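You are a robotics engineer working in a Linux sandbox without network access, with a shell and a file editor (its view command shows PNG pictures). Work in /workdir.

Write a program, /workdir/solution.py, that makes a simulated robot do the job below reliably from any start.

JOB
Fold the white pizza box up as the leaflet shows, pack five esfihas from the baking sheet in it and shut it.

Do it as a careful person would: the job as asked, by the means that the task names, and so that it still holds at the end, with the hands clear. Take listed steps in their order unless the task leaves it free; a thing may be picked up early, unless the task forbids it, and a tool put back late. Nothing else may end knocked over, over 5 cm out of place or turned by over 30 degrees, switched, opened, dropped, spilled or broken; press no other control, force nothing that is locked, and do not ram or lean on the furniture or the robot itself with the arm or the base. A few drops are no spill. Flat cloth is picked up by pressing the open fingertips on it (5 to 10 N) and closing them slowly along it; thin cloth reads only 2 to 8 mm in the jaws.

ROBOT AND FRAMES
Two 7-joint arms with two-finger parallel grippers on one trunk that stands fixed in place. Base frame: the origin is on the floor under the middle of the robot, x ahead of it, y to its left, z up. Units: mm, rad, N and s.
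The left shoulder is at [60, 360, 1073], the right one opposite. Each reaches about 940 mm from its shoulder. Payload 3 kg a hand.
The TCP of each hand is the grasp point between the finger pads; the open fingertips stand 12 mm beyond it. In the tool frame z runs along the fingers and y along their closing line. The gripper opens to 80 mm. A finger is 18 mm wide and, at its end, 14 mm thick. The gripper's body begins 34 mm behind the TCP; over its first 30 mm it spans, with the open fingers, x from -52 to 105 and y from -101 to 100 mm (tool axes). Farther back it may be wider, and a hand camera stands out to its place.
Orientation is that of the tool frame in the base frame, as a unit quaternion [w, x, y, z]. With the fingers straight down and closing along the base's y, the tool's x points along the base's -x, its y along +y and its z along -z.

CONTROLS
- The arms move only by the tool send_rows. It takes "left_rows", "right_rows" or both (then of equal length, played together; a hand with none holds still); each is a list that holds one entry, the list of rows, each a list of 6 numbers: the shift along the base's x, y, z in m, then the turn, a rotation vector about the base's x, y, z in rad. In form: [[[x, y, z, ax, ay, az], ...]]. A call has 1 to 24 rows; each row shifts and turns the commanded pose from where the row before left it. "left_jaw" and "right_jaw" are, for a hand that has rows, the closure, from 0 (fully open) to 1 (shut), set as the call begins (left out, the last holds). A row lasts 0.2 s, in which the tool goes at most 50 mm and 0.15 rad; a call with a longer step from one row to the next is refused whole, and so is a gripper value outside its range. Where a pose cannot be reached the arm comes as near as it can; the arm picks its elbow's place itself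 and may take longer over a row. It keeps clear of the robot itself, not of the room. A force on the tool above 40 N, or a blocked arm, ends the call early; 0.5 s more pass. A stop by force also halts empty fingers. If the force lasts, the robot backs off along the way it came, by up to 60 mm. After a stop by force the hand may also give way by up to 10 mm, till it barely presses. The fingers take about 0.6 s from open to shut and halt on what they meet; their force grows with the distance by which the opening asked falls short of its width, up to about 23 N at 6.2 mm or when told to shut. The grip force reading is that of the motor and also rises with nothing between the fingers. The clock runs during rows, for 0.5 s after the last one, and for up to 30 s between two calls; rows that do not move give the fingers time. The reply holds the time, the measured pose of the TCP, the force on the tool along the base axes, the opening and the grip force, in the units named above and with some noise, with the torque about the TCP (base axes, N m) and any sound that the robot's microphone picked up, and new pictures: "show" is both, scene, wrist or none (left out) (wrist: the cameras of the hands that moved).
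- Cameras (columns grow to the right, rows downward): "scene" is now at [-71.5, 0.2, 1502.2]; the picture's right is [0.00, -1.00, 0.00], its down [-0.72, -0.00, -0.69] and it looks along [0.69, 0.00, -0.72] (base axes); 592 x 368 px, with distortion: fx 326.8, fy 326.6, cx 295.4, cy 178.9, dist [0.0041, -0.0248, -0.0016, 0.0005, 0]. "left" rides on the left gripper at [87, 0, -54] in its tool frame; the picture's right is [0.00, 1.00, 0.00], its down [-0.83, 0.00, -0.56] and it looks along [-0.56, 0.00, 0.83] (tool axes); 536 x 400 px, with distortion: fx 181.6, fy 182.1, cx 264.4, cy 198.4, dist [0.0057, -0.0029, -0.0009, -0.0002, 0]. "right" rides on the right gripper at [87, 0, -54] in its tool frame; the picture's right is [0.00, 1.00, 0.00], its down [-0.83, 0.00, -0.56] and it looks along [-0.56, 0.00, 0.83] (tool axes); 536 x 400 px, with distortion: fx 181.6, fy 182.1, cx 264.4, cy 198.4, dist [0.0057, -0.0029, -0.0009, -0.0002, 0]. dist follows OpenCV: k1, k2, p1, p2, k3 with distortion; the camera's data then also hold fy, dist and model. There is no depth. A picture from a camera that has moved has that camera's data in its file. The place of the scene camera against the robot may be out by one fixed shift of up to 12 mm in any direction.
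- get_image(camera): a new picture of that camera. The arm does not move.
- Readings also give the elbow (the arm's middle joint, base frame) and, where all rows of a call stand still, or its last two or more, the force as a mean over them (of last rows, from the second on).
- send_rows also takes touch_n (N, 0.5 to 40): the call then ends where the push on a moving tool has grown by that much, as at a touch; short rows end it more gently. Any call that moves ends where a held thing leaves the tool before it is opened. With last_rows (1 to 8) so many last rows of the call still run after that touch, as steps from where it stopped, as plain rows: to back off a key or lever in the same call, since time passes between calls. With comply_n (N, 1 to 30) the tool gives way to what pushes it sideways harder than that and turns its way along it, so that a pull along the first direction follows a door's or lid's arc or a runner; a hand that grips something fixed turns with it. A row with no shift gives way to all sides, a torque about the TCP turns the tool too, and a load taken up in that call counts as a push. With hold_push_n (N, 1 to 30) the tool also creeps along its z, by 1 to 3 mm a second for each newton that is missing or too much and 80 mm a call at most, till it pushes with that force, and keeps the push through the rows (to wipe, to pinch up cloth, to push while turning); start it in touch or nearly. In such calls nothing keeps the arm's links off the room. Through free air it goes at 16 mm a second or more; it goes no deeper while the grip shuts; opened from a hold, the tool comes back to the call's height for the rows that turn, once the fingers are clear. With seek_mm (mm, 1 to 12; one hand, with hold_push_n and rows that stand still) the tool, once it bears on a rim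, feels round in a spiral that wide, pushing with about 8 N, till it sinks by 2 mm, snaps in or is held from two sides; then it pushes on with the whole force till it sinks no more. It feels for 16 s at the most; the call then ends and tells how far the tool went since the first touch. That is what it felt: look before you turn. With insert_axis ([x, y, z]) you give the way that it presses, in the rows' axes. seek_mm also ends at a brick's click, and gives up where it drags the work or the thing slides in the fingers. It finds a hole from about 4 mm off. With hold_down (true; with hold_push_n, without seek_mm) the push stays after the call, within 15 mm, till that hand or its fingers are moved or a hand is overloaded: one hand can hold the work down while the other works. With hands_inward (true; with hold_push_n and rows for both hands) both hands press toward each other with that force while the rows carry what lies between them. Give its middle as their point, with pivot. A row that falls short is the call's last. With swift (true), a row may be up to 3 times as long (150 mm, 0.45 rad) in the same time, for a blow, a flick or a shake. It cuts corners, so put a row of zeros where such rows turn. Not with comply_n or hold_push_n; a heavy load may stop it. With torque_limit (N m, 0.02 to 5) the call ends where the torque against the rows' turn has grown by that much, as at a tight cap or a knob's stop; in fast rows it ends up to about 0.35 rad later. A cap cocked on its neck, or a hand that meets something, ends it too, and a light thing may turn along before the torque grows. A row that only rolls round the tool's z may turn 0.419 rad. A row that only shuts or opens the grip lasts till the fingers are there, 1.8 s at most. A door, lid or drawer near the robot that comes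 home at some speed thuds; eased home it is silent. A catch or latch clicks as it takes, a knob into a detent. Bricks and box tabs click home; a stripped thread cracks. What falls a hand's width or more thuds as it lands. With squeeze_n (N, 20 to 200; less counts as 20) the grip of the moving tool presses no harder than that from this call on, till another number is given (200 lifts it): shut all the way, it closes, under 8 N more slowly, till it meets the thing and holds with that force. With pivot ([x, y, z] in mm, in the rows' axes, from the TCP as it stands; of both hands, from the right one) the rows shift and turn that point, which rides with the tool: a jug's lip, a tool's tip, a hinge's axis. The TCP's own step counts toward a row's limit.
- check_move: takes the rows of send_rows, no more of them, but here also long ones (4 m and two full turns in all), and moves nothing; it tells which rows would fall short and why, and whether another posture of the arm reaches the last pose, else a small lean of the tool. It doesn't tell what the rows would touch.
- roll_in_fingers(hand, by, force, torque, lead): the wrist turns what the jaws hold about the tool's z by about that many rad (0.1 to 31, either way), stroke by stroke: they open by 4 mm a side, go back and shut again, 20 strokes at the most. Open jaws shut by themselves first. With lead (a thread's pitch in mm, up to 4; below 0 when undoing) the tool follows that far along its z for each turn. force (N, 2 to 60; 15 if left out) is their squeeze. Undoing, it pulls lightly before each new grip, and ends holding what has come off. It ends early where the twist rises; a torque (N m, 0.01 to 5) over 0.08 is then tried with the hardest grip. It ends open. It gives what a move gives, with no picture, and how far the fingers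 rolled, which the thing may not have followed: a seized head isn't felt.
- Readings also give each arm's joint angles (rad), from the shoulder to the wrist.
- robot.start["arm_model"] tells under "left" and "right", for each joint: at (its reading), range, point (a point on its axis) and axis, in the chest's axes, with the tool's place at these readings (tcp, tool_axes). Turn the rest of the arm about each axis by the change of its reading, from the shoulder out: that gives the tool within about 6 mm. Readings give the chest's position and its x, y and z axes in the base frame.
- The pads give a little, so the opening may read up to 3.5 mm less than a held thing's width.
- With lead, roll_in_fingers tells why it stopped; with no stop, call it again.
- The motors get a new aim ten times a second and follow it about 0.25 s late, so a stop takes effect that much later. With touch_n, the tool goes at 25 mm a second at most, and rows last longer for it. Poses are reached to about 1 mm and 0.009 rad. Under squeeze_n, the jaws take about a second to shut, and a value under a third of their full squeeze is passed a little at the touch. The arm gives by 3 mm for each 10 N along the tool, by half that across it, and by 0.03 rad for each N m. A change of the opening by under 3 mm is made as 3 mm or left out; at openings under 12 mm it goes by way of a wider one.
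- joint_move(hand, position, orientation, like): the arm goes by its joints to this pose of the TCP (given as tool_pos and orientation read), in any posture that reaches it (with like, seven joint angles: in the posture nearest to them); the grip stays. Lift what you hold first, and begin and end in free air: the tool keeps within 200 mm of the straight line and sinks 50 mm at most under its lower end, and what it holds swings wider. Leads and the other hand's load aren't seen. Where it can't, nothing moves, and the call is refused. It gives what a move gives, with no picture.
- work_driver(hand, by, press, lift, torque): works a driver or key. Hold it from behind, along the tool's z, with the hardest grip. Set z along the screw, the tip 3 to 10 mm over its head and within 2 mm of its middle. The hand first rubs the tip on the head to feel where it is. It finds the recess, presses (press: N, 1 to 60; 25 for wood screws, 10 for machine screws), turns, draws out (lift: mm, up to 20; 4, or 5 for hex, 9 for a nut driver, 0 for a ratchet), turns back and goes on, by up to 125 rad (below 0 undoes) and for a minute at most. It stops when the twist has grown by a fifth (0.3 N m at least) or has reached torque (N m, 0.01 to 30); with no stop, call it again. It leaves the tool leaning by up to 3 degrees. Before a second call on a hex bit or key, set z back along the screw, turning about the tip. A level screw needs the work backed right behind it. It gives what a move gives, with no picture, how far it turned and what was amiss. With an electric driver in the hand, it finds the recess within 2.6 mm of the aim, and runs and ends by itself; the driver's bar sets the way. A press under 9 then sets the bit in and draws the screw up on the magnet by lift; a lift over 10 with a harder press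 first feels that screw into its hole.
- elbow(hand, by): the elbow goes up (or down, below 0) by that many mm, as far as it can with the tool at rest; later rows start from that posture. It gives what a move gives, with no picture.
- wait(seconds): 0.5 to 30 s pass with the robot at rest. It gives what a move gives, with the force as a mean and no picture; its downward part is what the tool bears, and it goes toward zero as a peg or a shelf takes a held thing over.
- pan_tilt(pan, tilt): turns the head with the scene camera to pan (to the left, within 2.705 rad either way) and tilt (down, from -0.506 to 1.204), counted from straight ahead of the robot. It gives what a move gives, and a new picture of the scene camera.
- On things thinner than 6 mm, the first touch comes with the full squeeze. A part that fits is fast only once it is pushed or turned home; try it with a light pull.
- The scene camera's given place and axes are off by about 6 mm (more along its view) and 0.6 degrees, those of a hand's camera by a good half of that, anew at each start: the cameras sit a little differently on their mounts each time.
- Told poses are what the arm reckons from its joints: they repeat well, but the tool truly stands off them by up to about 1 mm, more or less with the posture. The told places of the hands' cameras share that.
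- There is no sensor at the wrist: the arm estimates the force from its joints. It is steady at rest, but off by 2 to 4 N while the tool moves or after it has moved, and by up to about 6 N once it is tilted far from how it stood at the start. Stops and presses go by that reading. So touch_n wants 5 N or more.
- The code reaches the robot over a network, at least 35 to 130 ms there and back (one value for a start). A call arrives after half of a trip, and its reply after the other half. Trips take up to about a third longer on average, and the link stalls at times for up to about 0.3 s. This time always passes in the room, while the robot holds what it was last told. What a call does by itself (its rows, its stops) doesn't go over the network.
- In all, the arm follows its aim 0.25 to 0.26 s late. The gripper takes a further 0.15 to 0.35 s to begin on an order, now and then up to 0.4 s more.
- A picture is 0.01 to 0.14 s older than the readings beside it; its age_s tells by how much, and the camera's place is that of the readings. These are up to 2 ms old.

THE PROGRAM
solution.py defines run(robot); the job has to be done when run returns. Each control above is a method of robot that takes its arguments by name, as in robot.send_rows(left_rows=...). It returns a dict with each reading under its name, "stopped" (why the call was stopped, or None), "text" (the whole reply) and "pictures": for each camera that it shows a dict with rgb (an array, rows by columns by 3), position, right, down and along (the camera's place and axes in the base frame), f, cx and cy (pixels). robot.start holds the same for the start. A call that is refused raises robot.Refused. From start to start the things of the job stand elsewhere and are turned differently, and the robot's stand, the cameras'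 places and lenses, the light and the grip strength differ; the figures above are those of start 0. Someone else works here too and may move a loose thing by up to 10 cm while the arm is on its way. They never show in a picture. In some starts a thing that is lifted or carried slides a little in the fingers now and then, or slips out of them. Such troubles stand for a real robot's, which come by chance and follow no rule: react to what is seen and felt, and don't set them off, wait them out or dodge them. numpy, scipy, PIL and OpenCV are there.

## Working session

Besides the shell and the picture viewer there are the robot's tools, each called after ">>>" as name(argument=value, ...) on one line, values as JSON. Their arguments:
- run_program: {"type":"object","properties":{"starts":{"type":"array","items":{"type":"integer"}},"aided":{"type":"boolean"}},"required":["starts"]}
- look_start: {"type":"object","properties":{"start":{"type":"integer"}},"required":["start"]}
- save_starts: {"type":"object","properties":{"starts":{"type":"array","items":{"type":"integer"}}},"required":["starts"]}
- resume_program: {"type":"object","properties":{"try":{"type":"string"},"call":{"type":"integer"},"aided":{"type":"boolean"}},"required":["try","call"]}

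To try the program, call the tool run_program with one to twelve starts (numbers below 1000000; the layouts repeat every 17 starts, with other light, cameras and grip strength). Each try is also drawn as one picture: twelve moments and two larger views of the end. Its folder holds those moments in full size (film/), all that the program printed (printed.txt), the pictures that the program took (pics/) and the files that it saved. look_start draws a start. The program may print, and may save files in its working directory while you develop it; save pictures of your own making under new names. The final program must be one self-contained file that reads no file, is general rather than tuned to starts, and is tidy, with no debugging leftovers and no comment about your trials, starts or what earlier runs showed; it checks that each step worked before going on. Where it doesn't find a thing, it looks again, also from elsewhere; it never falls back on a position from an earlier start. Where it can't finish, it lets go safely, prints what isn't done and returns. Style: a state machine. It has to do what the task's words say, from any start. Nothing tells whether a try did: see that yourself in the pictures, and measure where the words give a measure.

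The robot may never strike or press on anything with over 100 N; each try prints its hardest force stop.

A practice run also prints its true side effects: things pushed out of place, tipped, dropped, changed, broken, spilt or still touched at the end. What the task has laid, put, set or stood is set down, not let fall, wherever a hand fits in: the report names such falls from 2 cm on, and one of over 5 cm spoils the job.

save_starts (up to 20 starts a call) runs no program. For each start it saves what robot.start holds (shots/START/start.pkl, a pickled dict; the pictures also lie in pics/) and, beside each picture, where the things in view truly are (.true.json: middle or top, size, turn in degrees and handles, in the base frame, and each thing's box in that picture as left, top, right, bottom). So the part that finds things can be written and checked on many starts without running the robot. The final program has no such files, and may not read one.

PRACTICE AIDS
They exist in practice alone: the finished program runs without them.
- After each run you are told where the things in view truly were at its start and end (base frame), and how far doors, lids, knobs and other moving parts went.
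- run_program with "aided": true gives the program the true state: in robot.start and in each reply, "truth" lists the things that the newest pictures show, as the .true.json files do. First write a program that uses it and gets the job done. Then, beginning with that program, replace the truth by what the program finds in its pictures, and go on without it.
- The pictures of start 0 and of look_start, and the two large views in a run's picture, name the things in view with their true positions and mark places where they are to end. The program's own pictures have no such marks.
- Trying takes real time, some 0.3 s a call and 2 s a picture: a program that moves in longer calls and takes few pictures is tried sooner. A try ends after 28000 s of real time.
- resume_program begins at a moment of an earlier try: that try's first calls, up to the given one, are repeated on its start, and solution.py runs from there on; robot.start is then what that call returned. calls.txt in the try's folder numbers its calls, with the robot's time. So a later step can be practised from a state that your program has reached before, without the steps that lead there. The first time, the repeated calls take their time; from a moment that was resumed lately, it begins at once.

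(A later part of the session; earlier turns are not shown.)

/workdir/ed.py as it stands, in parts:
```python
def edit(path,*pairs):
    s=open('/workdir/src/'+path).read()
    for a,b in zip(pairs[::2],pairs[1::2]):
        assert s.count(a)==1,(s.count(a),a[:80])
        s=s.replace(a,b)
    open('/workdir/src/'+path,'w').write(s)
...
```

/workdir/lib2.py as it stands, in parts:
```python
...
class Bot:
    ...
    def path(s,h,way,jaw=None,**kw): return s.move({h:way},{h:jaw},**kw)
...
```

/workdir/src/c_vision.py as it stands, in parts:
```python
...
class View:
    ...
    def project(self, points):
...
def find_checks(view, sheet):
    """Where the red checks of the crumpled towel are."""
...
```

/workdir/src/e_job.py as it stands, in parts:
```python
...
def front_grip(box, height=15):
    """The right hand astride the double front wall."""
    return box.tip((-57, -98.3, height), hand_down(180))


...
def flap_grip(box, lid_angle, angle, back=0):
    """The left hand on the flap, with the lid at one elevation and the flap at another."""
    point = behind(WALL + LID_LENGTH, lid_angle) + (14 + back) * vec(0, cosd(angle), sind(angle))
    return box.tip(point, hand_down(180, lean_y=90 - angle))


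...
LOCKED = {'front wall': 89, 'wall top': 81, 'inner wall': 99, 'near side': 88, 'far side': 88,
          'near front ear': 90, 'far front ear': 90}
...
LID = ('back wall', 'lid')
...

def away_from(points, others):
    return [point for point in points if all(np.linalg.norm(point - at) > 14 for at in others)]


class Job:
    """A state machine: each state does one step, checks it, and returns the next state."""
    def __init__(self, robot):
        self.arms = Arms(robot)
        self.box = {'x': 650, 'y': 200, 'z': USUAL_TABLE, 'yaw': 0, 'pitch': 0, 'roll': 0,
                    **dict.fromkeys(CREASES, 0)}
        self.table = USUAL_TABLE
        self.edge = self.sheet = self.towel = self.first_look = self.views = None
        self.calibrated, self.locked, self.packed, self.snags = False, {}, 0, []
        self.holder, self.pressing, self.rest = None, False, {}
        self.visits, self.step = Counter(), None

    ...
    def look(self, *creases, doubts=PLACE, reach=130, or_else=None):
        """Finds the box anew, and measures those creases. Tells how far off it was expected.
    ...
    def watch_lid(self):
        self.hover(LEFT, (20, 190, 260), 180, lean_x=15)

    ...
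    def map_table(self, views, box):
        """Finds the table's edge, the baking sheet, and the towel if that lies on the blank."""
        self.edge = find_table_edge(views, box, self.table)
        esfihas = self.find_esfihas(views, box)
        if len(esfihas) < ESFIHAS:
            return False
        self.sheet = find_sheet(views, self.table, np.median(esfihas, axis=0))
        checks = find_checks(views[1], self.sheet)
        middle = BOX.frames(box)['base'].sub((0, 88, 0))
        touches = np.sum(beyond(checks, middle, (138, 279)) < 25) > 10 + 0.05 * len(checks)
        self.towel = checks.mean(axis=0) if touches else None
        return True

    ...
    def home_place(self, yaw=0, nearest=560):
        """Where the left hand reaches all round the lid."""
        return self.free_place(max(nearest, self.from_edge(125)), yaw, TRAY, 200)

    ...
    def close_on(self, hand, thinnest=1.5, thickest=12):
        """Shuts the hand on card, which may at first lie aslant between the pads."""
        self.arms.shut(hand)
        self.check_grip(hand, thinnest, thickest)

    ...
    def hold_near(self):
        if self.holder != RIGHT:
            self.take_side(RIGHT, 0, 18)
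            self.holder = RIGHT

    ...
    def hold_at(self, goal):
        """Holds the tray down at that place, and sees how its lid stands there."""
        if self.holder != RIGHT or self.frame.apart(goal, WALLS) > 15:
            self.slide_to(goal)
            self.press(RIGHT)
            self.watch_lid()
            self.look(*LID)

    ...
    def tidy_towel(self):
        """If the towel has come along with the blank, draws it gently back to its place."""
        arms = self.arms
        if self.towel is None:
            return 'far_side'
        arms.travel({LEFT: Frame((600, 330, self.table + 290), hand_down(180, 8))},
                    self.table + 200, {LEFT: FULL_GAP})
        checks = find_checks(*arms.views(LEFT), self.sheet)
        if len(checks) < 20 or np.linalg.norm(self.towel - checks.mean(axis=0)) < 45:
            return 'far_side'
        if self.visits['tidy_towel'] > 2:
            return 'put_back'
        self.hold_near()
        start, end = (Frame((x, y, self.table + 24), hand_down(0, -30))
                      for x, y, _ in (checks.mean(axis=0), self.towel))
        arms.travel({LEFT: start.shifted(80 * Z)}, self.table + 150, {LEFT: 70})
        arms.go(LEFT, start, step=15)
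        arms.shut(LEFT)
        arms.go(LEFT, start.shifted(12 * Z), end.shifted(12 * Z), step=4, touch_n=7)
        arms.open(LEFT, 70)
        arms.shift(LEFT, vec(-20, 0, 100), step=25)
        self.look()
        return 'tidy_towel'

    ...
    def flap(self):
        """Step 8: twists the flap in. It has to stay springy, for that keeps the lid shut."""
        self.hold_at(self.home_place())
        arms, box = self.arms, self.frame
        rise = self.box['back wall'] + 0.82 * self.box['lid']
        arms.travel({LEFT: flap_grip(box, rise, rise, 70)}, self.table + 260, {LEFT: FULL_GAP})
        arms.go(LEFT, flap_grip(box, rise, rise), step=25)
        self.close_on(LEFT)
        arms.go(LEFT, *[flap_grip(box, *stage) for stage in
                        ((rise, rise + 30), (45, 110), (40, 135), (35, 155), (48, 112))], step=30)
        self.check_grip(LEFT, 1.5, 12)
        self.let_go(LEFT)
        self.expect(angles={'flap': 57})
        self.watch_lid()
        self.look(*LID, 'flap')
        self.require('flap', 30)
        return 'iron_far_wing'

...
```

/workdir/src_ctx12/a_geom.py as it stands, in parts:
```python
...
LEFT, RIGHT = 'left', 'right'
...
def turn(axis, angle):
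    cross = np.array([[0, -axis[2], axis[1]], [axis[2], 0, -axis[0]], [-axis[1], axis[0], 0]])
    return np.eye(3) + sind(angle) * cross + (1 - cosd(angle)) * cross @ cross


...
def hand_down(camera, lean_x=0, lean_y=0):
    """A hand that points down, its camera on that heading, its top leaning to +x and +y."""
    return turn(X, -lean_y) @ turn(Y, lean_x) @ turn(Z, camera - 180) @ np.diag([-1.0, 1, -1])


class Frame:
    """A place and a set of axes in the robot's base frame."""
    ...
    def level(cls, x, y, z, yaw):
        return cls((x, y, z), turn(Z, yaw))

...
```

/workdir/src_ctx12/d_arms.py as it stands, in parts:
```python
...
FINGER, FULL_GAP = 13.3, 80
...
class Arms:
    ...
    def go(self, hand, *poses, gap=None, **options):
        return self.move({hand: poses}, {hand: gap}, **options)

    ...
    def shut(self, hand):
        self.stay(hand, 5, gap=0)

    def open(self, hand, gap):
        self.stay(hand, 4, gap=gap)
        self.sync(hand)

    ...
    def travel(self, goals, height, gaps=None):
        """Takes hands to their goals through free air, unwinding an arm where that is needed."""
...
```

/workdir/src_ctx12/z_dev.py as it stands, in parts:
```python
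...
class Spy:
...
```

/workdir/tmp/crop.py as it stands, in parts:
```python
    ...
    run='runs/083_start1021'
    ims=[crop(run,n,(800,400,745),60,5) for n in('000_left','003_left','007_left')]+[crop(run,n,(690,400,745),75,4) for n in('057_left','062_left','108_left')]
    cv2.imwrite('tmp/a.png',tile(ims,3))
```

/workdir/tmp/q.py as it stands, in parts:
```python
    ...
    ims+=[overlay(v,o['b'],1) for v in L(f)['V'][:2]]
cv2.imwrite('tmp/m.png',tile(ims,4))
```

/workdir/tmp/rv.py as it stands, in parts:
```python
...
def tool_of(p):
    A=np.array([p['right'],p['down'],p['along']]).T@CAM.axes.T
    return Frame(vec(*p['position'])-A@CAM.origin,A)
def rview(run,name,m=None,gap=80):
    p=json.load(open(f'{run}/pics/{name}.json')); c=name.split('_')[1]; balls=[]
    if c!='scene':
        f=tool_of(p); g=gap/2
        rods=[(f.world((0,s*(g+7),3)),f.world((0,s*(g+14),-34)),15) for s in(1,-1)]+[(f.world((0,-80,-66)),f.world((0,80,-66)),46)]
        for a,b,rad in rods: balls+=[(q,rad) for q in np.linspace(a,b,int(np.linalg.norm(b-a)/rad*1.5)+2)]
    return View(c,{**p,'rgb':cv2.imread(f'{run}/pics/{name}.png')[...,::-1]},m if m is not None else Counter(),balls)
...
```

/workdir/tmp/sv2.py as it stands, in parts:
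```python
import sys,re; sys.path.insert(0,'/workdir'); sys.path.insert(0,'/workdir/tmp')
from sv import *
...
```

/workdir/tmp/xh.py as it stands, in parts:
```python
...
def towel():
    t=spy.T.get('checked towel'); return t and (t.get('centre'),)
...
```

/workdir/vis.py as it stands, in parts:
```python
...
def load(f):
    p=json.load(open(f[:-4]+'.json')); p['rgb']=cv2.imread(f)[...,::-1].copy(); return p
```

```bash
cd /workdir && for f in $(ls runs/*/log.txt | tail -60); do l=$(grep -m2 " flap:" $f | cut -c1-110 | tr '\n' '#'); [ -n "$l" ] && echo "$f $l"; done | tail -30; sed -n 885,1045p src/e_job.py
```

```text
runs/070_start8/log.txt   224 flap:1450 L[  0 363 182] F[ 0 -2 -4] g79.6/0 | box 586 201 741 y0 t0  #  225 flap:1451 L[ -1 305 142] F[ 1 -1 -3] g79.6/0 |   #
runs/075_start102/log.txt   209 flap:1509 L[  0 370 174] F[-1 -1  0] g79.6/0 | box 584 201 741 y0 t0  #  210 flap:1510 L[  0 310 135] F[-2  3  0] g79.6/0 |   #
runs/075_start103/log.txt   299 flap:1509 L[  0 354 195] F[ 0 -1  1] g80.0/0 |   #  300 flap:1510 L[  0 298 151] F[1 0 1] g80.0/0 |   #
runs/075_start106/log.txt   189 flap:1509 L[ -1 362 184] F[1 3 1] g80.0/0 |   #  190 flap:1510 L[  1 304 143] F[2 4 0] g80.0/0 |   #
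runs/075_start109/log.txt   233 flap:1509 L[  1 370 171] F[ 1 -1  1] g79.7/0 |   #  234 flap:1510 L[ -1 311 134] F[1 0 3] g79.7/0 |   #
runs/075_start110/log.txt   234 flap:1509 L[  1 367 176] F[-2 -1  2] g80.1/0 |   #  235 flap:1510 L[  1 308 137] F[0 0 2] g80.1/0 |   #
runs/075_start115/log.txt   177 flap:1509 L[  0 368 173] F[-1  1  2] g80.0/0 |   #  178 flap:1510 L[  0 310 134] F[-1  1  3] g80.0/0 |   #
runs/077_start107/log.txt   196 flap:1619 L[  0 355 193] F[ 2  0 -1] g79.9/0 |   #  197 flap:1620 L[  0 299 149] F[ 1  0 -1] g79.9/0 |   #
runs/077_start108/log.txt   195 flap:1619 L[  0 355 194] F[0 2 0] g79.9/0 |   #  196 flap:1620 L[ -1 298 151] F[-1  2 -2] g79.9/0 |   #
runs/077_start111/log.txt   186 flap:1619 L[  0 351 196] F[-2  1  0] g79.6/0 |   #  187 flap:1620 L[  0 297 152] F[-2  1 -1] g79.6/0 | box 562 202 741 y-1 t0  #
runs/077_start116/log.txt   197 flap:1619 L[  0 358 190] F[ 0  4 -1] g80.0/0 |   #  198 flap:1620 L[  0 300 147] F[1 4 0] g80.0/0 |   #
runs/079_start104/log.txt   192 flap:1627 L[  0 366 177] F[-2  2  0] g79.8/0 |   #  193 flap:1628 L[ -1 307 138] F[-1  3  0] g79.8/0 |   #
runs/079_start105/log.txt   214 flap:1627 L[  1 369 172] F[1 1 0] g80.0/0 |   #  215 flap:1628 L[ -1 311 134] F[2 2 1] g80.0/0 |   #
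runs/079_start106/log.txt   213 flap:1627 L[  0 358 189] F[2 5 2] g79.8/0 |   #  214 flap:1628 L[  0 301 148] F[1 3 0] g79.8/0 |   #
runs/079_start109/log.txt   182 flap:1627 L[  0 369 173] F[1 0 1] g79.9/0 | box 585 201 741 y0 t0  #  183 flap:1628 L[  0 310 134] F[ 2 -1  2] g79.9/0 |   #
runs/079_start112/log.txt   183 flap:1627 L[  0 359 188] F[ 0 -1  0] g79.4/0 |   #  184 flap:1628 L[ -1 301 147] F[-1  1  1] g79.4/0 |   #
runs/079_start117/log.txt   211 flap:1627 L[  0 360 187] F[ 2 -1  0] g79.7/0 |   #  212 flap:1628 L[  0 302 145] F[ 2 -2 -1] g79.7/0 |   #
runs/080_start122/log.txt   213 flap:1638 L[  0 359 187] F[0 1 0] g79.5/0 |   #  214 flap:1639 L[  0 303 146] F[ 0  1 -1] g79.5/0 |   #
runs/080_start123/log.txt   211 flap:1638 L[  0 364 180] F[-1  1 -2] g79.6/0 |   #  212 flap:1639 L[  0 306 141] F[-1  3 -2] g79.6/0 |   #
runs/080_start130/log.txt   196 flap:1638 L[  0 360 186] F[ 1  2 -1] g80.0/0 |   #  197 flap:1639 L[  0 303 144] F[ 0  1 -1] g80.0/0 |   #
runs/080_start132/log.txt   201 flap:1638 L[  0 357 190] F[3 0 3] g80.0/0 |   #  202 flap:1639 L[ -1 300 149] F[4 0 3] g80.0/0 |   #
runs/080_start134/log.txt   212 flap:1638 L[  0 361 185] F[-2 -2 -3] g79.9/0 |   #  213 flap:1639 L[  0 303 144] F[-2 -1 -1] g79.9/0 |   #
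runs/080_start135/log.txt   217 flap:1638 L[  0 364 178] F[ 1 -1  1] g80.1/0 |   #  218 flap:1639 L[  1 307 140] F[ 0 -1  0] g80.1/0 |   #
    def finger_room(self, middle, heading, others):
        """How far the open fingers about an esfiha stay from others, the rim and the walls."""
        across = ESFIHA_RADIUS + 5 + np.linspace(0, FINGER, 4)
        pads = grid_of([-9, 0, 9], np.r_[across, -across], [0])
        fingers = Frame.level(*middle, heading).world(pads)
        return min(np.abs(beyond(fingers, self.sheet, SHEET_HALF) + 2).min() - 3,
                   np.abs(beyond(fingers, self.frame, (HALF_X, HALF_Y))).min() - 6,
                   *[np.linalg.norm((fingers - other)[:, :2], axis=1).min() - ESFIHA_RADIUS
                     for other in others])

    def grip_heading(self, middle, others):
        """The hand's heading that leaves its fingers room and keeps its body clear of the rest."""
        if beyond(middle, self.frame, (HALF_X, HALF_Y)) < 0:
            return max(self.frame.yaw + np.arange(195, 346, 15), key=lambda heading: min(
                self.finger_room(middle, heading, others), 12) - abs(heading - 260) / 100)
        far_end = self.sheet.world(edge_points(rectangle(*SHEET_HALF), 10)[0])[:, 0].max()

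        def worth(heading):
            body = Frame.level(*middle, heading).world([(-40, 100, 0), (-40, -100, 0), (105, 0, 0)])
            return (min(self.finger_room(middle, heading, others), 8) - abs(heading - 215) / 50
                    - max(body[:, 0].max() - far_end, 0) / 8)

        return max(np.arange(120, 301, 10), key=worth)

    def over(self, middle, heading, height):
        """The right hand with its fingertips about an esfiha there, lifted by that height."""
        return Frame(middle, np.eye(3)).tip((height + 2.5) * Z, hand_down(heading))

    def pick_esfiha(self, middle, others):
        """Gently grips the esfiha that was seen there. Gives its place and the hand's heading."""
        arms, heading = self.arms, self.grip_heading(middle, others + self.snags)
        arms.travel({RIGHT: self.over(middle, heading, 75)}, self.table + 90, {RIGHT: FULL_GAP})
        view, = arms.views(RIGHT)
        seen = find_esfihas([view], self.box, middle[2], around(middle[0], 60, 2),
                            around(middle[1], 60, 2))
        seen = [place for place in seen if np.linalg.norm(place - middle) < 15]
        if not seen:
            raise Setback('the esfiha is no longer where it was')
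        middle = centre_esfiha(view, seen[0])
        arms.go(RIGHT, self.over(middle, heading, 19), gap=2 * ESFIHA_RADIUS + 10, step=15)
        if np.linalg.norm(centre_esfiha(*arms.views(RIGHT), middle) - middle) > 10:
            raise Setback('the esfiha has moved')
        if not arms.go(RIGHT, self.over(middle, heading, 0), step=2.5, touch_n=6):
            self.snags += [arms.pose(RIGHT).world(side * (ESFIHA_RADIUS + 18) * Y)
                           for side in (1, -1)]
            raise Setback('a finger has met something beside the esfiha')
        for pinch in (2, 3.2, 4.5):
            arms.stay(RIGHT, 6, gap=2 * ESFIHA_RADIUS - pinch)
            if arms.squeeze(RIGHT) > 2.5:
                self.snags = []
                return middle, heading
            arms.stay(RIGHT, 3, gap=2 * ESFIHA_RADIUS + 4)
        raise Setback('the esfiha was not gripped')

    def carry_esfiha(self, middle, heading, spot, others):
        """Carries the gripped esfiha low over the wall and sets it down."""
        arms, turned = self.arms, self.grip_heading(spot, others)
        clear = WALL + 5
        outside = beyond(middle, self.frame, (HALF_X, HALF_Y))
        share = np.clip((outside - 70) / np.linalg.norm(spot - middle), 0, 1)
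        stages = ((0, 28), (0.7 * share, 28), (share, clear), (0.5 + share / 2, clear), (1, clear))
        way = [self.over(middle + part * (spot - middle), heading + part * (turned - heading), lift)
               for part, lift in stages]
        self.rest = {RIGHT: [self.over(middle, heading, height) for height in (clear, 0.5)]}
        arms.go(RIGHT, *way, step=25)
        self.rest = {}
        if not arms.holds(RIGHT):
            raise Slip('the esfiha slipped from the fingers')
        arms.go(RIGHT, self.over(spot, turned, 0.5), step=12)
        arms.open(RIGHT, 2 * ESFIHA_RADIUS + 7)
        arms.withdraw(RIGHT, 70)

    def look_in_box(self):
        """The esfihas that lie in the box."""
        self.hover(RIGHT, (-10, -30, 150), 240)
        self.look()
        x, y = self.frame.origin[:2]
        seen = find_esfihas(self.views[1:2], self.box, self.table + CARD, around(x, 150, 2.5),
                            around(y, 150, 2.5))
        return [centre_esfiha(self.views[1], place) for place in seen
                if beyond(place, self.frame, (HALF_X, HALF_Y)) < -15]

    def look_at_sheet(self):
        """The esfihas that lie outside the box. Also notes if the sheet has clearly been moved."""
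        views, middle = [], self.sheet.origin
        for shift in (vec(-10, 0, 0), vec(-60, 110, 50), vec(20, -110, 50)):
            place = vec(np.clip(middle[0], 520, 660), middle[1], self.table + 220) + shift
            self.arms.travel({RIGHT: Frame(place, hand_down(180, 8))}, self.table + 150,
                             {RIGHT: FULL_GAP})
            views += self.arms.views(RIGHT)
            seen = [place for place in self.find_esfihas(views, self.box)
                    if beyond(place, self.frame, (HALF_X, HALF_Y)) > 15]
            if len(seen) + self.packed >= ESFIHAS:
                break
        sheet = find_sheet(views, self.table, middle)
        if sheet_support(views, sheet) > sheet_support(views, self.sheet) + 0.3:
            self.sheet = sheet
        return seen

    def pack(self):
        """Sets one more esfiha in the box, or finds that all are in it."""
        place = self.free_place(self.from_edge(108), 0, WALLS, 150)
        if self.holder or self.frame.apart(place, WALLS) > 40:
            self.slide_to(place)
            self.let_go(RIGHT, 34)
        self.hover(LEFT, (30, 250, 260), 120, lean_y=10)
        inside = self.look_in_box()
        self.packed = len(inside)
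        if self.packed >= ESFIHAS:
            return 'shut_lid'
        spots = [self.frame.world((x, y, CARD)) for x, y in SPOTS]
        free, astray = away_from(spots, inside), away_from(inside, spots)
        if astray:
            middle = astray[0]
            inside = others = [place for place in inside if place is not middle]
            spot = min(free, key=lambda spot: np.linalg.norm(spot - middle))
        else:
            seen = self.look_at_sheet()
            if not seen:
                raise Setback('no more esfihas are to be seen')
            middle = max(seen, key=lambda place: place[1])
            others, spot = [place for place in seen if place is not middle], free[0]
            if beyond(middle, self.sheet, SHEET_HALF) > 0:
                middle[2] -= SHEET_FLOOR / 2
        self.carry_esfiha(*self.pick_esfiha(middle, others), spot, inside)
        return 'pack'

    def shut_lid(self):
        """Step 9: one hand brings the lid over, the other stops the tray and tucks the flap in."""
        arms, box = self.arms, self.frame
        arms.travel({RIGHT: shoehorn(box, -130, 40, 20)}, self.table + 85, {RIGHT: 72})
        arms.go(RIGHT, shoehorn(box, -104, 26, 20), step=15)
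        arms.travel({LEFT: backhand(box, behind(290, 36))}, self.table + 260, {LEFT: FULL_GAP})
        arms.go(LEFT, backhand(box, behind(270, 27)))
        arms.go(LEFT, *[backhand(box, behind(*stage)) for stage in
                        ((207, 27), (207, 50), (207, 65), (207, 80), (207, 93), (170, 93),
                         (115, 94), (112, 102), (110, 108))], step=30)
        arms.go(LEFT, astride_lid(box, 50), astride_lid(box, 41), step=10)
        arms.go(RIGHT, shoehorn(box, -140, 47, 15))
        arms.go(LEFT, astride_lid(box, 23.5), twist=4)
        arms.go(RIGHT, shoehorn(box, -86, 47, 15), step=8)
        for lean, y in ((19, -86), (14, -89)):
            arms.move({LEFT: [astride_lid(box, lean)], RIGHT: [shoehorn(box, y, 47, 15)]},
                      twist=2.3)
        arms.go(RIGHT, shoehorn(box, -125, 49, 15), step=10)
        arms.go(LEFT, astride_lid(box, 8), twist=2.3)
        arms.shift(LEFT, box.axes @ vec(0, 10, 10), step=5)
        arms.shift(LEFT, box.axes @ vec(0, 60, 130))
        self.expect(angles={'back wall': 90, 'lid': 91, 'flap': 89})
        self.hover(RIGHT, (-40, -170, 120), 250, lean_y=-15)
        self.look('lid', 'far wing', 'near wing',
                  or_else={'back wall': 44, 'lid': 45, 'flap': 57})
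        if self.box['back wall'] + self.box['lid'] < 178.5:
            raise Setback('the lid stands ajar')
        self.require('far wing', 40)
        self.require('near wing', 40)
        return 'done'


def run(robot):
    Job(robot).run()
```

```bash
cd /workdir && grep -n "def find_checks" -A22 src/c_vision.py; grep -n "class View" -A48 src/c_vision.py; cat > tmp/tw.py <<'EOF'
import sys; sys.path.insert(0,'/workdir/tmp')
from rv import *
run='runs/089_start1038'
ims=[]
for n in ['003_left','056_left','092_left','108_left','121_left','318_left','386_left','352_left']:
    v=rview(run,n)
    xs=np.arange(600,1020,1.0); ys=np.arange(520,100,-1.0)
    P=np.stack([*np.meshgrid(xs[::-1],ys,indexing='ij'),np.full((len(xs),len(ys)),755.)],-1).reshape(-1,3)
    uv=v.project(P).reshape(len(xs),len(ys),2).astype(np.float32)
    im=cv2.remap(np.ascontiguousarray(v.rgb[...,::-1]),uv[...,0],uv[...,1],cv2.INTER_CUBIC)
    for x in range(600,1020,50): cv2.line(im,(0,1019-x),(419,1019-x),(0,255,0) if x%100==0 else (0,120,0),1); cv2.putText(im,str(x),(0,1019-x),0,0.35,(0,255,255))
    for y in range(150,520,50): cv2.line(im,(520-y,0),(520-y,419),(0,255,0) if y%100==0 else (0,120,0),1); cv2.putText(im,str(y),(520-y,410),0,0.35,(0,255,255))
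    c=find_checks(v,Frame.level(584,-151,740,-135)); m=c.mean(axis=0); print(n,len(c),m)
    if len(c): cv2.circle(im,(int(520-m[1]),int(1019-m[0])),4,(255,0,0),-1)
    cv2.putText(im,n,(150,14),0,0.5,(0,255,255))
    ims.append(im)
cv2.imwrite('tmp/m.png',np.vstack([np.hstack(ims[:4]),np.hstack(ims[4:])]))
EOF
python3 tmp/tw.py; grep -h "towel" runs/0[78]*/log.txt | head -5
```

```text
394:def find_checks(view, sheet):
395-    """Where the red checks of the crumpled towel are."""
396-    points = grid_of(np.arange(560, 1100, 4.0), np.arange(40, 660, 4.0), [sheet.origin[2] + 30])
397-    red, green, blue = view.sample(view.colour, view.project(points)[:, None])[:, 0].T
398-    points = points[(red > 1.7 * green) & (green - blue < 0.15 * (red - blue)) & view.shows(points)
399-                    & (beyond(points, sheet, SHEET_HALF) > 30)]
400-    if len(points):
401-        points = points[np.linalg.norm(points - np.median(points, axis=0), axis=1) < 170]
402-    return points
403-
404-
405-def beyond(points, frame, half):
406-    """How far points lie outside (below zero: inside) a level rectangle about the frame."""
407-    excess = np.abs(frame.local(points)[..., :2]) - half
408-    return np.linalg.norm(np.maximum(excess, 0), axis=-1) + np.minimum(excess.max(axis=-1), 0)
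409-
8:class View:
9-    """A picture, its camera, and the parts of the robot that stood in its way."""
10-
11-    def __init__(self, name, picture, mounts, blockers):
12-        self.name, self.picture, self.mounts, self.blockers = name, picture, mounts, blockers
13-        self.rgb = np.asarray(picture['rgb'])
14-        self.size = np.array(self.rgb.shape[1::-1])
15-        self.told = Frame(picture['position'],
16-                          np.array([picture['right'], picture['down'], picture['along']]).T)
17-        self.focal = vec(picture['f'], picture.get('fy', picture['f']))
18-        self.middle = vec(picture['cx'], picture['cy'])
19-        self.distortion = vec(*picture.get('dist', [0] * 5))
20-        grey = cv2.GaussianBlur(self.rgb.astype(np.float32).mean(axis=2), (0, 0), 0.8)
21-        self.slope = np.dstack([cv2.Scharr(grey, -1, 1, 0), cv2.Scharr(grey, -1, 0, 1)]) / 32
22-        self.level = cv2.GaussianBlur(grey, (0, 0), 2.5) + 20
23-        colour = cv2.GaussianBlur(self.rgb.astype(np.float32), (0, 0), 0.8) + 1
24-        cast = np.median((colour / colour.mean(axis=2, keepdims=True)).reshape(-1, 3), axis=0)
25-        self.colour = colour / cast + 9
26-        self.warmth = (self.colour[..., 0] - self.colour[..., 2]) / self.colour.sum(axis=2)
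27-        surround = cv2.medianBlur(np.clip(self.warmth * 400 + 128.5, 0, 255).astype(np.uint8), 15)
28-        self.brown = self.warmth - (surround.astype(np.float32) - 128) / 400
29-        self.maps = {}
30-
31-    def camera(self):
32-        """The camera's frame, corrected by what is known of how it sits on its mount."""
33-        error = [self.mounts[self.name, i] for i in range(6)]
34-        return self.told.sub(error[:3], turn(X, error[3]) @ turn(Y, error[4]) @ turn(Z, error[5]))
35-
36-    def project(self, points):
37-        local = self.camera().local(points)
38-        depth = np.maximum(local[..., 2], 1e-3)
39-        x, y = np.clip(local[..., 0] / depth, -2, 2), np.clip(local[..., 1] / depth, -2, 2)
40-        k1, k2, p1, p2, k3 = self.distortion
41-        r2 = np.minimum(x * x + y * y, 4)
42-        radial = 1 + r2 * (k1 + r2 * (k2 + r2 * k3))
43-        return self.middle + self.focal * np.stack(
44-            [x * radial + 2 * p1 * x * y + p2 * (r2 + 2 * x * x),
45-             y * radial + 2 * p2 * x * y + p1 * (r2 + 2 * y * y)], axis=-1)
46-
47-    def project_edges(self, points, tangents):
48-        """Pixels of edge points, and the direction in the picture towards their left."""
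49-        pixels = self.project(points)
50-        along = unit(self.project(points + tangents) - pixels)
51-        return pixels, np.stack([along[..., 1], -along[..., 0]], axis=-1)
52-
53-    def detail(self, points):
54-        """How much points count: fully where a millimetre fills half a pixel or more."""
55-        return np.minimum(2 * self.focal[0] / np.linalg.norm(points - self.told.origin, axis=-1), 1)
56-
003_left 81 [872.5 276.1 770. ]
056_left 214 [714.3 382.7 770. ]
092_left 214 [706.8 379.  770. ]
108_left 200 [824.5 283.6 770. ]
121_left 212 [855.3 277.6 770. ]
318_left 202 [857.  283.2 770. ]
386_left 127 [825.9 334.4 770. ]
352_left 159 [851.3 303.5 770. ]
STATE tidy_towel at call 66 t=226 table 740.2 edge [409.1   0. ] sheet [ 581.6 -145.5   44.2] clock 34:57
  71 tidy_towel:1170 L[192 160 146] F[-1 -1  1] g69.9/0 |   
  72 tidy_towel:1170 L[198 164  94] F[1 0 0] g69.9/0 |   
  73 tidy_towel:1171 L[197 164  13] F[ 1 -2  1] g69.9/0 |   
  74 tidy_towel:1172 L[197 163  14] F[ 2 -3  3] g4.4/10 |   
```

View /workdir/tmp/m.png

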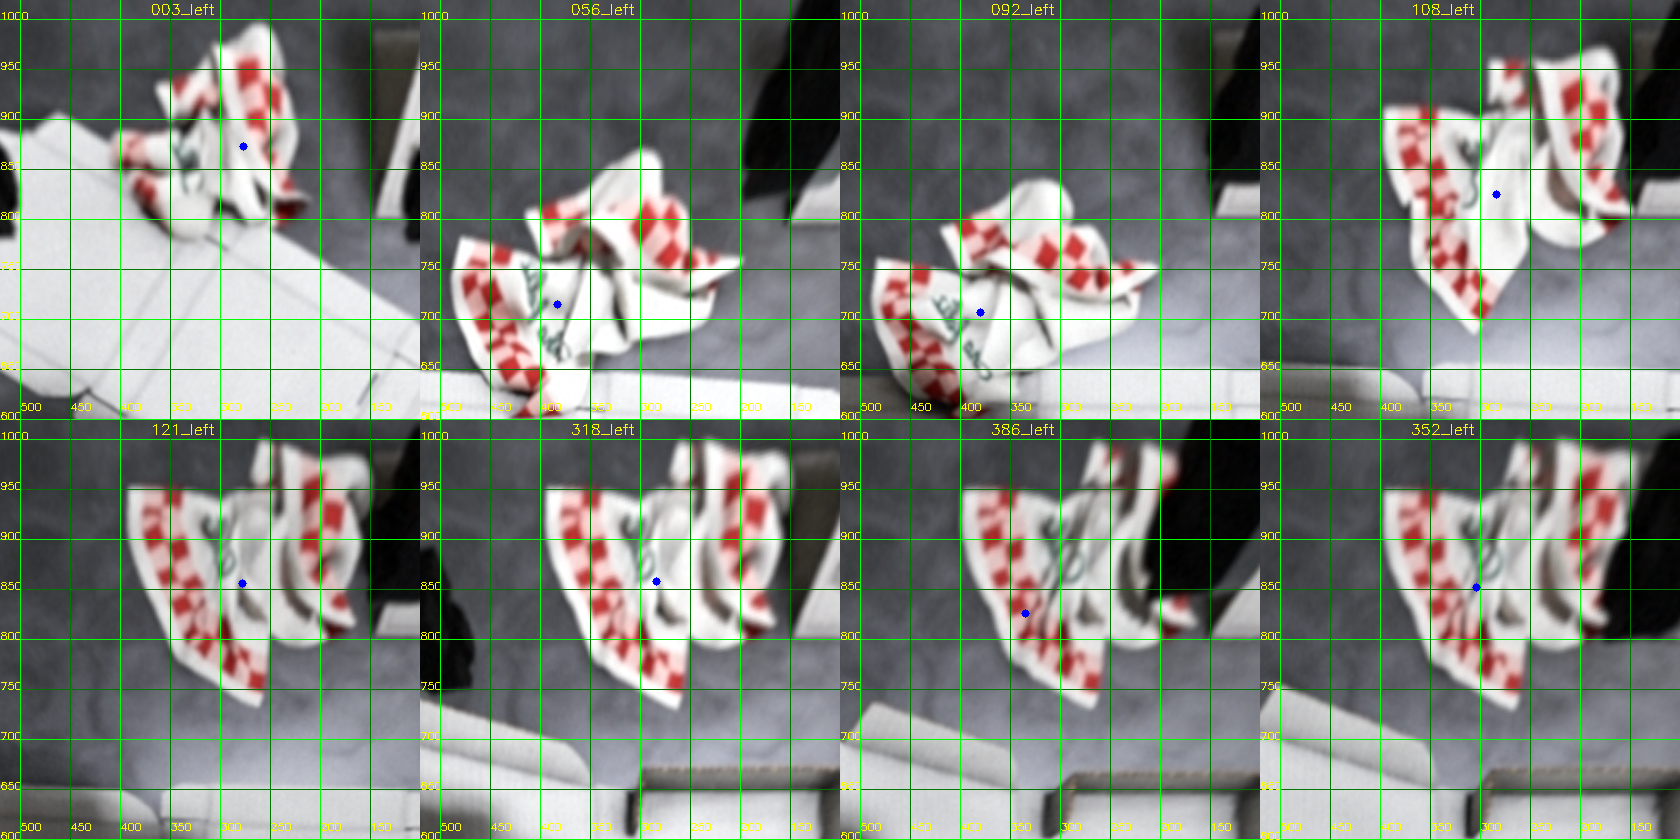

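```bash
cd /workdir && cat > tmp/tw2.py <<'EOF'
import sys,glob,re,os; sys.path.insert(0,'/workdir/tmp')
from rv import *
np.set_printoptions(precision=0,suppress=True)
def marks(c,away): return c[np.argsort(c@away)[-40:]].mean(axis=0)[:2]
SH=Frame.level(584,-400,740,0)
for run in sorted(glob.glob('runs/08[1349]_start10*')):
    names=sorted(os.path.basename(f)[:-4] for f in glob.glob(run+'/pics/*_left.png'))
    tv_=[]
    for n in names:
        p=json.load(open(f'{run}/pics/{n}.json')); f=tool_of(p)
        if np.linalg.norm(f.origin-(600,330,1030))<8: tv_.append(n)
    if not tv_: continue
    first=find_checks(rview(run,'003_left'),SH)
    s=int(run.split('start')[1]); print(run,'layout',s%17,len(first),first.mean(axis=0)[:2])
    for n in tv_:
        c=find_checks(rview(run,n),SH)
        print('   ',n,len(c),'mean off',(first.mean(axis=0)-c.mean(axis=0))[:2],*[f'{a}: {marks(first,turn(Z,a)@X)-marks(c,turn(Z,a)@X)}' for a in (0,-17,-32,15)])
EOF
python3 tmp/tw2.py
```

```text
runs/081_start1005 layout 2 95 [909. 284.]
    088_left 131 mean off [-8. -8.] 0: [-20.  -3.] -17: [-20.  -2.] -32: [-21.  -4.] 15: [-18. -11.]
runs/081_start1006 layout 3 109 [873. 349.]
    087_left 124 mean off [  4. -14.] 0: [-1. -3.] -17: [-1.  1.] -32: [-1.  1.] 15: [-1. -3.]
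runs/081_start1011 layout 8 109 [909. 327.]
    070_left 137 mean off [  1. -11.] 0: [ -6. -11.] -17: [-5. -6.] -32: [-5. -5.] 15: [ -6. -10.]
runs/083_start1018 layout 15 111 [871. 328.]
    079_left 124 mean off [-1. -7.] 0: [-3. -5.] -17: [-2.  2.] -32: [-1.  3.] 15: [-2. -5.]
runs/083_start1019 layout 16 126 [911. 285.]
    087_left 132 mean off [-4.  1.] 0: [-5. -2.] -17: [-5.  0.] -32: [-4.  2.] 15: [-5. -2.]
runs/083_start1020 layout 0 74 [908. 326.]
    079_left 93 mean off [-10.  -3.] 0: [-13.   1.] -17: [-13.   1.] -32: [-13.   1.] 15: [-13.   0.]
runs/083_start1021 layout 1 109 [865. 287.]
    108_left 227 mean off [ 190. -112.] 0: [ 180. -101.] -17: [187. -44.] -32: [191. -35.] 15: [180. -98.]
    121_left 251 mean off [165. -86.] 0: [136. -63.] -17: [139. -38.] -32: [145. -26.] 15: [138. -67.]
    134_left 200 mean off [138. -59.] 0: [126. -54.] -17: [130. -34.] -32: [137. -20.] 15: [130. -67.]
runs/084_start1022 layout 2 100 [911. 280.]
    090_left 115 mean off [-7. -7.] 0: [-11.  -4.] -17: [-11.   1.] -32: [-11.  -2.] 15: [-10.  -8.]
runs/084_start1023 layout 3 91 [876. 359.]
    086_left 102 mean off [  5. -17.] 0: [ 2. -0.] -17: [2. 2.] -32: [2. 2.] 15: [ 2. -5.]
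runs/084_start1025 layout 5 128 [907. 333.]
    082_left 169 mean off [-18.   0.] 0: [-27.  -4.] -17: [-28. -10.] -32: [-26.  -8.] 15: [-26.  -8.]
runs/084_start1028 layout 8 116 [906. 320.]
    069_left 178 mean off [ -6. -13.] 0: [-21.  -8.] -17: [-22. -11.] -32: [-20.  -8.] 15: [-20. -12.]
runs/089_start1035 layout 15 107 [867. 322.]
    083_left 115 mean off [-5. -2.] 0: [-6. -6.] -17: [-5. -1.] -32: [-4.  0.] 15: [-6. -3.]
runs/089_start1036 layout 16 76 [905. 281.]
    087_left 101 mean off [-18.   5.] 0: [-34.  17.] -17: [-38.  -4.] -32: [-38.  -4.] 15: [-33.  11.]
runs/089_start1038 layout 1 81 [872. 276.]
    092_left 214 mean off [ 166. -103.] 0: [146. -82.] -17: [153. -51.] -32: [167. -18.] 15: [ 156. -133.]
    108_left 200 mean off [48. -8.] 0: [12. 45.] -17: [12. 52.] -32: [12. 52.] 15: [14.  6.]
    121_left 212 mean off [17. -1.] 0: [-9. 12.] -17: [-4. 60.] -32: [-5. 58.] 15: [ -1. -27.]
runs/089_start1039 layout 2 126 [908. 288.]
    088_left 138 mean off [-7. -2.] 0: [-10.  -1.] -17: [-10.  -2.] -32: [-9. -1.] 15: [-10.  -3.]
runs/089_start1040 layout 3 119 [886. 354.]
    085_left 132 mean off [  8. -14.] 0: [1. 2.] -17: [1. 1.] -32: [1. 1.] 15: [1. 2.]
```

```bash
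cd /workdir && sed -i "s|^def marks.*|def marks(c,q): return np.quantile(c,[q,1-q],axis=0).mean(axis=0)[:2]|; s|\*\[f'{a}: {marks(first,turn(Z,a)@X)-marks(c,turn(Z,a)@X)}' for a in (0,-17,-32,15)\]|*[f'{a}: {marks(first,a)-marks(c,a)}' for a in (0,0.02,0.05)]|; s|len(first),first.mean(axis=0)\[:2\])|len(first),first.mean(axis=0)[:2],marks(first,0.02))|" tmp/tw2.py && python3 tmp/tw2.py
```

```text
runs/081_start1005 layout 2 95 [909. 284.] [906. 310.]
    088_left 131 mean off [-8. -8.] 0: [-8. -2.] 0.02: [-12.   0.] 0.05: [-10.  -3.]
runs/081_start1006 layout 3 109 [873. 349.] [860. 360.]
    087_left 124 mean off [  4. -14.] 0: [ -2. -30.] 0.02: [  0. -28.] 0.05: [ -1. -34.]
runs/081_start1011 layout 8 109 [909. 327.] [906. 354.]
    070_left 137 mean off [  1. -11.] 0: [-2. -2.] 0.02: [-1. -4.] 0.05: [-2. -4.]
runs/083_start1018 layout 15 111 [871. 328.] [864. 358.]
    079_left 124 mean off [-1. -7.] 0: [ 0. -2.] 0.02: [-1. -1.] 0.05: [-2. -1.]
runs/083_start1019 layout 16 126 [911. 285.] [907. 308.]
    087_left 132 mean off [-4.  1.] 0: [-2. -2.] 0.02: [-2.  0.] 0.05: [-2.  1.]
runs/083_start1020 layout 0 74 [908. 326.] [905. 352.]
    079_left 93 mean off [-10.  -3.] 0: [-6. -4.] 0.02: [-5. -6.] 0.05: [-5. -5.]
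runs/083_start1021 layout 1 109 [865. 287.] [862. 308.]
    108_left 227 mean off [ 190. -112.] 0: [198. -62.] 0.02: [197. -71.] 0.05: [196. -75.]
    121_left 251 mean off [165. -86.] 0: [166. -32.] 0.02: [168. -34.] 0.05: [168. -47.]
    134_left 200 mean off [138. -59.] 0: [152. -20.] 0.02: [154. -20.] 0.05: [156. -35.]
runs/084_start1022 layout 2 100 [911. 280.] [910. 308.]
    090_left 115 mean off [-7. -7.] 0: [-4. -4.] 0.02: [-3. -2.] 0.05: [-5. -3.]
runs/084_start1023 layout 3 91 [876. 359.] [862. 357.]
    086_left 102 mean off [  5. -17.] 0: [  0. -34.] 0.02: [ -0. -41.] 0.05: [  0. -42.]
runs/084_start1025 layout 5 128 [907. 333.] [910. 359.]
    082_left 169 mean off [-18.   0.] 0: [-14.   2.] 0.02: [-12.   2.] 0.05: [-12.   2.]
runs/084_start1028 layout 8 116 [906. 320.] [906. 347.]
    069_left 178 mean off [ -6. -13.] 0: [ 0. -4.] 0.02: [-8. -2.] 0.05: [-8.  0.]
runs/089_start1035 layout 15 107 [867. 322.] [860. 350.]
    083_left 115 mean off [-5. -2.] 0: [-2. -4.] 0.02: [-1. -3.] 0.05: [-4. -1.]
runs/089_start1036 layout 16 76 [905. 281.] [912. 303.]
    087_left 101 mean off [-18.   5.] 0: [-10.  -2.] 0.02: [-8. -1.] 0.05: [-10.   2.]
runs/089_start1038 layout 1 81 [872. 276.] [862. 304.]
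    092_left 214 mean off [ 166. -103.] 0: [166. -50.] 0.02: [163. -56.] 0.05: [166. -58.]
    108_left 200 mean off [48. -8.] 0: [44. 32.] 0.02: [48. 34.] 0.05: [46. 32.]
    121_left 212 mean off [17. -1.] 0: [18. 24.] 0.02: [20. 26.] 0.05: [16. 29.]
runs/089_start1039 layout 2 126 [908. 288.] [906. 309.]
    088_left 138 mean off [-7. -2.] 0: [-4. -2.] 0.02: [-5. -2.] 0.05: [-4.  1.]
runs/089_start1040 layout 3 119 [886. 354.] [871. 366.]
    085_left 132 mean off [  8. -14.] 0: [  0. -32.] 0.02: [  1. -28.] 0.05: [ -1. -41.]
```

```bash
cd /workdir && cp -r src src_v3 && python3 - <<'EOF'
from ed import edit
edit('e_job.py',
'''        self.calibrated, self.locked, self.packed, self.snags = False, {}, 0, []
''','''        self.calibrated, self.locked, self.packed, self.snags, self.pulls = False, {}, 0, [], 0
''',
'''        self.towel = checks.mean(axis=0) if touches else None
''','''        self.towel = checks if touches else None
''',
'''def away_from(points, others):
''','''def midrange(points):
    return (points.min(axis=0) + points.max(axis=0)) / 2


def away_from(points, others):
''',
'''        """If the towel has come along with the blank, draws it gently back to its place."""
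''','''        """If the towel has come along with the blank, draws it gently back to its place.

        That place is told by the towel's ends, since the blank may have hidden some of its checks.
        """
''',
'''        if len(checks) < 20 or np.linalg.norm(self.towel - checks.mean(axis=0)) < 45:
            return 'far_side'
        if self.visits['tidy_towel'] > 2:
            return 'put_back'
        self.hold_near()
        start, end = (Frame((x, y, self.table + 24), hand_down(0, -30))
                      for x, y, _ in (checks.mean(axis=0), self.towel))
''','''        if len(checks) < 20:
            return 'far_side'
        middle, way = checks.mean(axis=0), midrange(self.towel) - midrange(checks)
        off = way if self.pulls else self.towel.mean(axis=0) - middle
        if np.linalg.norm(off) < (25 if self.pulls == 1 else 45):
            return 'far_side'
        if self.pulls == 2:
            return 'put_back'
        self.pulls += 1
        self.hold_near()
        start, end = (Frame((x, y, self.table + 24), hand_down(0, -30))
                      for x, y, _ in (middle, middle + way))
''',
'''        """Step 8: twists the flap in. It has to stay springy, for that keeps the lid shut."""
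        self.hold_at(self.home_place())
        arms, box = self.arms, self.frame
        rise = self.box['back wall'] + 0.82 * self.box['lid']
        arms.travel({LEFT: flap_grip(box, rise, rise, 70)}, self.table + 260, {LEFT: FULL_GAP})
        arms.go(LEFT, flap_grip(box, rise, rise), step=25)
        self.close_on(LEFT)
        arms.go(LEFT, *[flap_grip(box, *stage) for stage in
                        ((rise, rise + 30), (45, 110), (40, 135), (35, 155), (48, 112))], step=30)
''','''        """Step 8: twists the flap in. It has to stay springy, for that keeps the lid shut.

        The hand comes in steeply, so that the wrist stays over the table.
        """
        self.hold_at(self.home_place())
        arms, box = self.arms, self.frame
        rise = self.box['back wall'] + 0.82 * self.box['lid']
        slope = max(rise, 35)
        arms.travel({LEFT: flap_grip(box, rise, slope + 15, 50)}, self.table + 260,
                    {LEFT: FULL_GAP})
        arms.go(LEFT, flap_grip(box, rise, slope), step=25)
        self.close_on(LEFT)
        arms.go(LEFT, *[flap_grip(box, *stage) for stage in
                        ((rise, slope + 30), (45, 110), (40, 135), (35, 155), (48, 112))], step=30)
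''')
EOF
diff src_v3/e_job.py src/e_job.py | grep -c '^[<>]'; cat > tmp/x9.py <<'EOF'
def run(robot):
    spy=Spy(robot); job=spy.job=Job(spy)
    send=robot.send_rows
    job.table=740.2; job.edge=Frame.level(409.1,0,740.2,0); job.sheet=Frame.level(584,-151,740.2,45)
    job.calibrated=True; job.locked=LOCKED; job.holder=RIGHT; job.pressing=True
    job.box.update(x=563,y=201,z=740.2,yaw=0,**LOCKED); job.box.update({'near back ear':85,'far back ear':85,'back wall':21,'lid':5,'near wing':57,'far wing':56})
    job.arms.aim[RIGHT]=front_grip(job.frame)
    orig=job.arms.send
    def s2(*a):
        try: return orig(*a)
        finally:
            for l in job.arms.readings['text'].split('\n'):
                if 'leant' in l: print(spy.n,l)
    job.arms.send=s2
    job.watch_lid(); job.look(*LID); print({k:round(job.box[k],1) for k in ('x','y','yaw','back wall','lid')})
    try:
        print(job.flap(),{k:round(job.box[k],1) for k in ('x','y','yaw','back wall','lid','flap')})
    except Setback as e: print('SETBACK',e)
EOF
./xp.sh tmp/x9.py
```

```text
37
2035 solution.py
```

>>> resume_program(try="089_start1038", call=274)

```text
start 1038: the program ran to its end; ended at 756 s after 12 calls; force stops 1, the hardest at 40 N; side effects: check towel was pushed out of place; esfiha box front is still touched; esfiha box inner is still touched; picture: runs/091_start1038/film.png
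truly, at the start (base frame, mm): white pizza box middle [642.0, 258.0, 745.0], turned -32.0 degrees; esfiha middle [672.0, -180.0, 753.0], turned 145.0 degrees; white pizza box inside top [643.0, 259.0, 747.0], turned -32.0 degrees; esfiha middle [556.0, -63.0, 753.0], turned -135.0 degrees; esfiha middle [614.0, -122.0, 753.0], turned 5.0 degrees; esfiha middle [524.0, -150.0, 753.0], turned -65.0 degrees; esfiha middle [584.0, -211.0, 753.0], turned 75.0 degrees; white pizza box front wall middle [578.0, 153.0, 745.0], turned to -0.0 degrees (shut 90.0, open 0.0); white pizza box wall top middle [566.0, 133.0, 745.0], turned to -0.0 degrees (shut 90.0, open 0.0); white pizza box inner wall middle [553.0, 113.0, 745.0], turned to -0.0 degrees (shut 90.0, open 0.0); white pizza box left side middle [543.0, 319.0, 742.0], turned to 0.1 degrees (shut 90.0, open 0.0); white pizza box right side middle [742.0, 196.0, 748.0], turned to -0.0 degrees (shut 90.0, open 0.0); white pizza box left front ear middle [478.0, 213.0, 742.0], turned to 0.2 degrees (shut 90.0, open 0.0); white pizza box right front ear middle [677.0, 91.0, 748.0], turned to -0.0 degrees (shut 90.0, open 0.0); baking sheet middle [584.0, -151.0, 745.0], turned -135.0 degrees; white pizza box back wall middle [706.0, 362.0, 746.0], turned to 0.0 degrees (shut 90.0, open 0.0)
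truly, at the end (base frame, mm): white pizza box middle [563.0, 201.0, 742.0], turned 0.0 degrees; esfiha middle [671.0, -180.0, 753.0], turned 145.0 degrees; white pizza box inside top [563.0, 203.0, 743.0], turned 0.0 degrees; esfiha middle [556.0, -64.0, 753.0], turned -135.0 degrees; esfiha middle [614.0, -122.0, 753.0], turned 5.0 degrees; white pizza box left front ear middle [492.0, 103.0, 763.0], turned to 89.5 degrees (shut 90.0, open 0.0); white pizza box inner wall middle [563.0, 106.0, 763.0], turned to 99.1 degrees (shut 90.0, open 0.0); white pizza box front wall middle [563.0, 100.0, 762.0], turned to 89.5 degrees (shut 90.0, open 0.0); white pizza box wall top middle [563.0, 103.0, 783.0], turned to 81.5 degrees (shut 90.0, open 0.0); white pizza box left side middle [466.0, 201.0, 762.0], turned to 88.5 degrees (shut 90.0, open 0.0); white pizza box lid flap middle [561.0, 503.0, 879.0], turned to 56.9 degrees (shut 90.0, open 0.0); white pizza box right side middle [660.0, 202.0, 762.0], turned to 88.4 degrees (shut 90.0, open 0.0); white pizza box left back ear middle [489.0, 301.0, 762.0], turned to 85.2 degrees (shut 90.0, open 0.0); white pizza box lid middle [562.0, 422.0, 811.0], turned to 7.5 degrees (shut 90.0, open 0.0); white pizza box right lid wing middle [663.0, 417.0, 823.0], turned to 56.0 degrees (shut 90.0, open 0.0); white pizza box left lid wing middle [461.0, 416.0, 824.0], turned to 57.3 degrees (shut 90.0, open 0.0)
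truly, parts that move: white pizza box front wall turns from 90 (shut) to 0 (open) degrees: -0 at the start, -0 to 89.5 on the way, 89.5 at the end; white pizza box wall top turns from 90 (shut) to 0 (open) degrees: -0 at the start, -0 to 81.5 on the way, 81.5 at the end; white pizza box inner wall turns from 90 (shut) to 0 (open) degrees: -0 at the start, -0 to 99.1 on the way, 99.1 at the end; white pizza box left side turns from 90 (shut) to 0 (open) degrees: 0.1 at the start, 0.1 to 88.5 on the way, 88.5 at the end; white pizza box right side turns from 90 (shut) to 0 (open) degrees: -0 at the start, -0 to 88.5 on the way, 88.4 at the end; white pizza box left front ear turns from 90 (shut) to 0 (open) degrees: 0.2 at the start, 0.2 to 89.5 on the way, 89.5 at the end; white pizza box right front ear turns from 90 (shut) to 0 (open) degrees: -0 at the start, -0 to -0 on the way, -0 at the end; white pizza box back wall turns from 90 (shut) to 0 (open) degrees: 0 at the start, 0 to 25.2 on the way, 25 at the end
1 the left wrist leant on something, up to 8 N
{'x': np.float64(558.0), 'y': np.float64(207.1), 'yaw': np.float64(0.2), 'back wall': np.float64(21.6), 'lid': np.float64(6.8)}
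iron_far_wing {'x': np.float64(558.3), 'y': np.float64(203.3), 'yaw': np.float64(0.3), 'back wall': np.float64(22.5), 'lid': np.float64(12.4), 'flap': 44}
```

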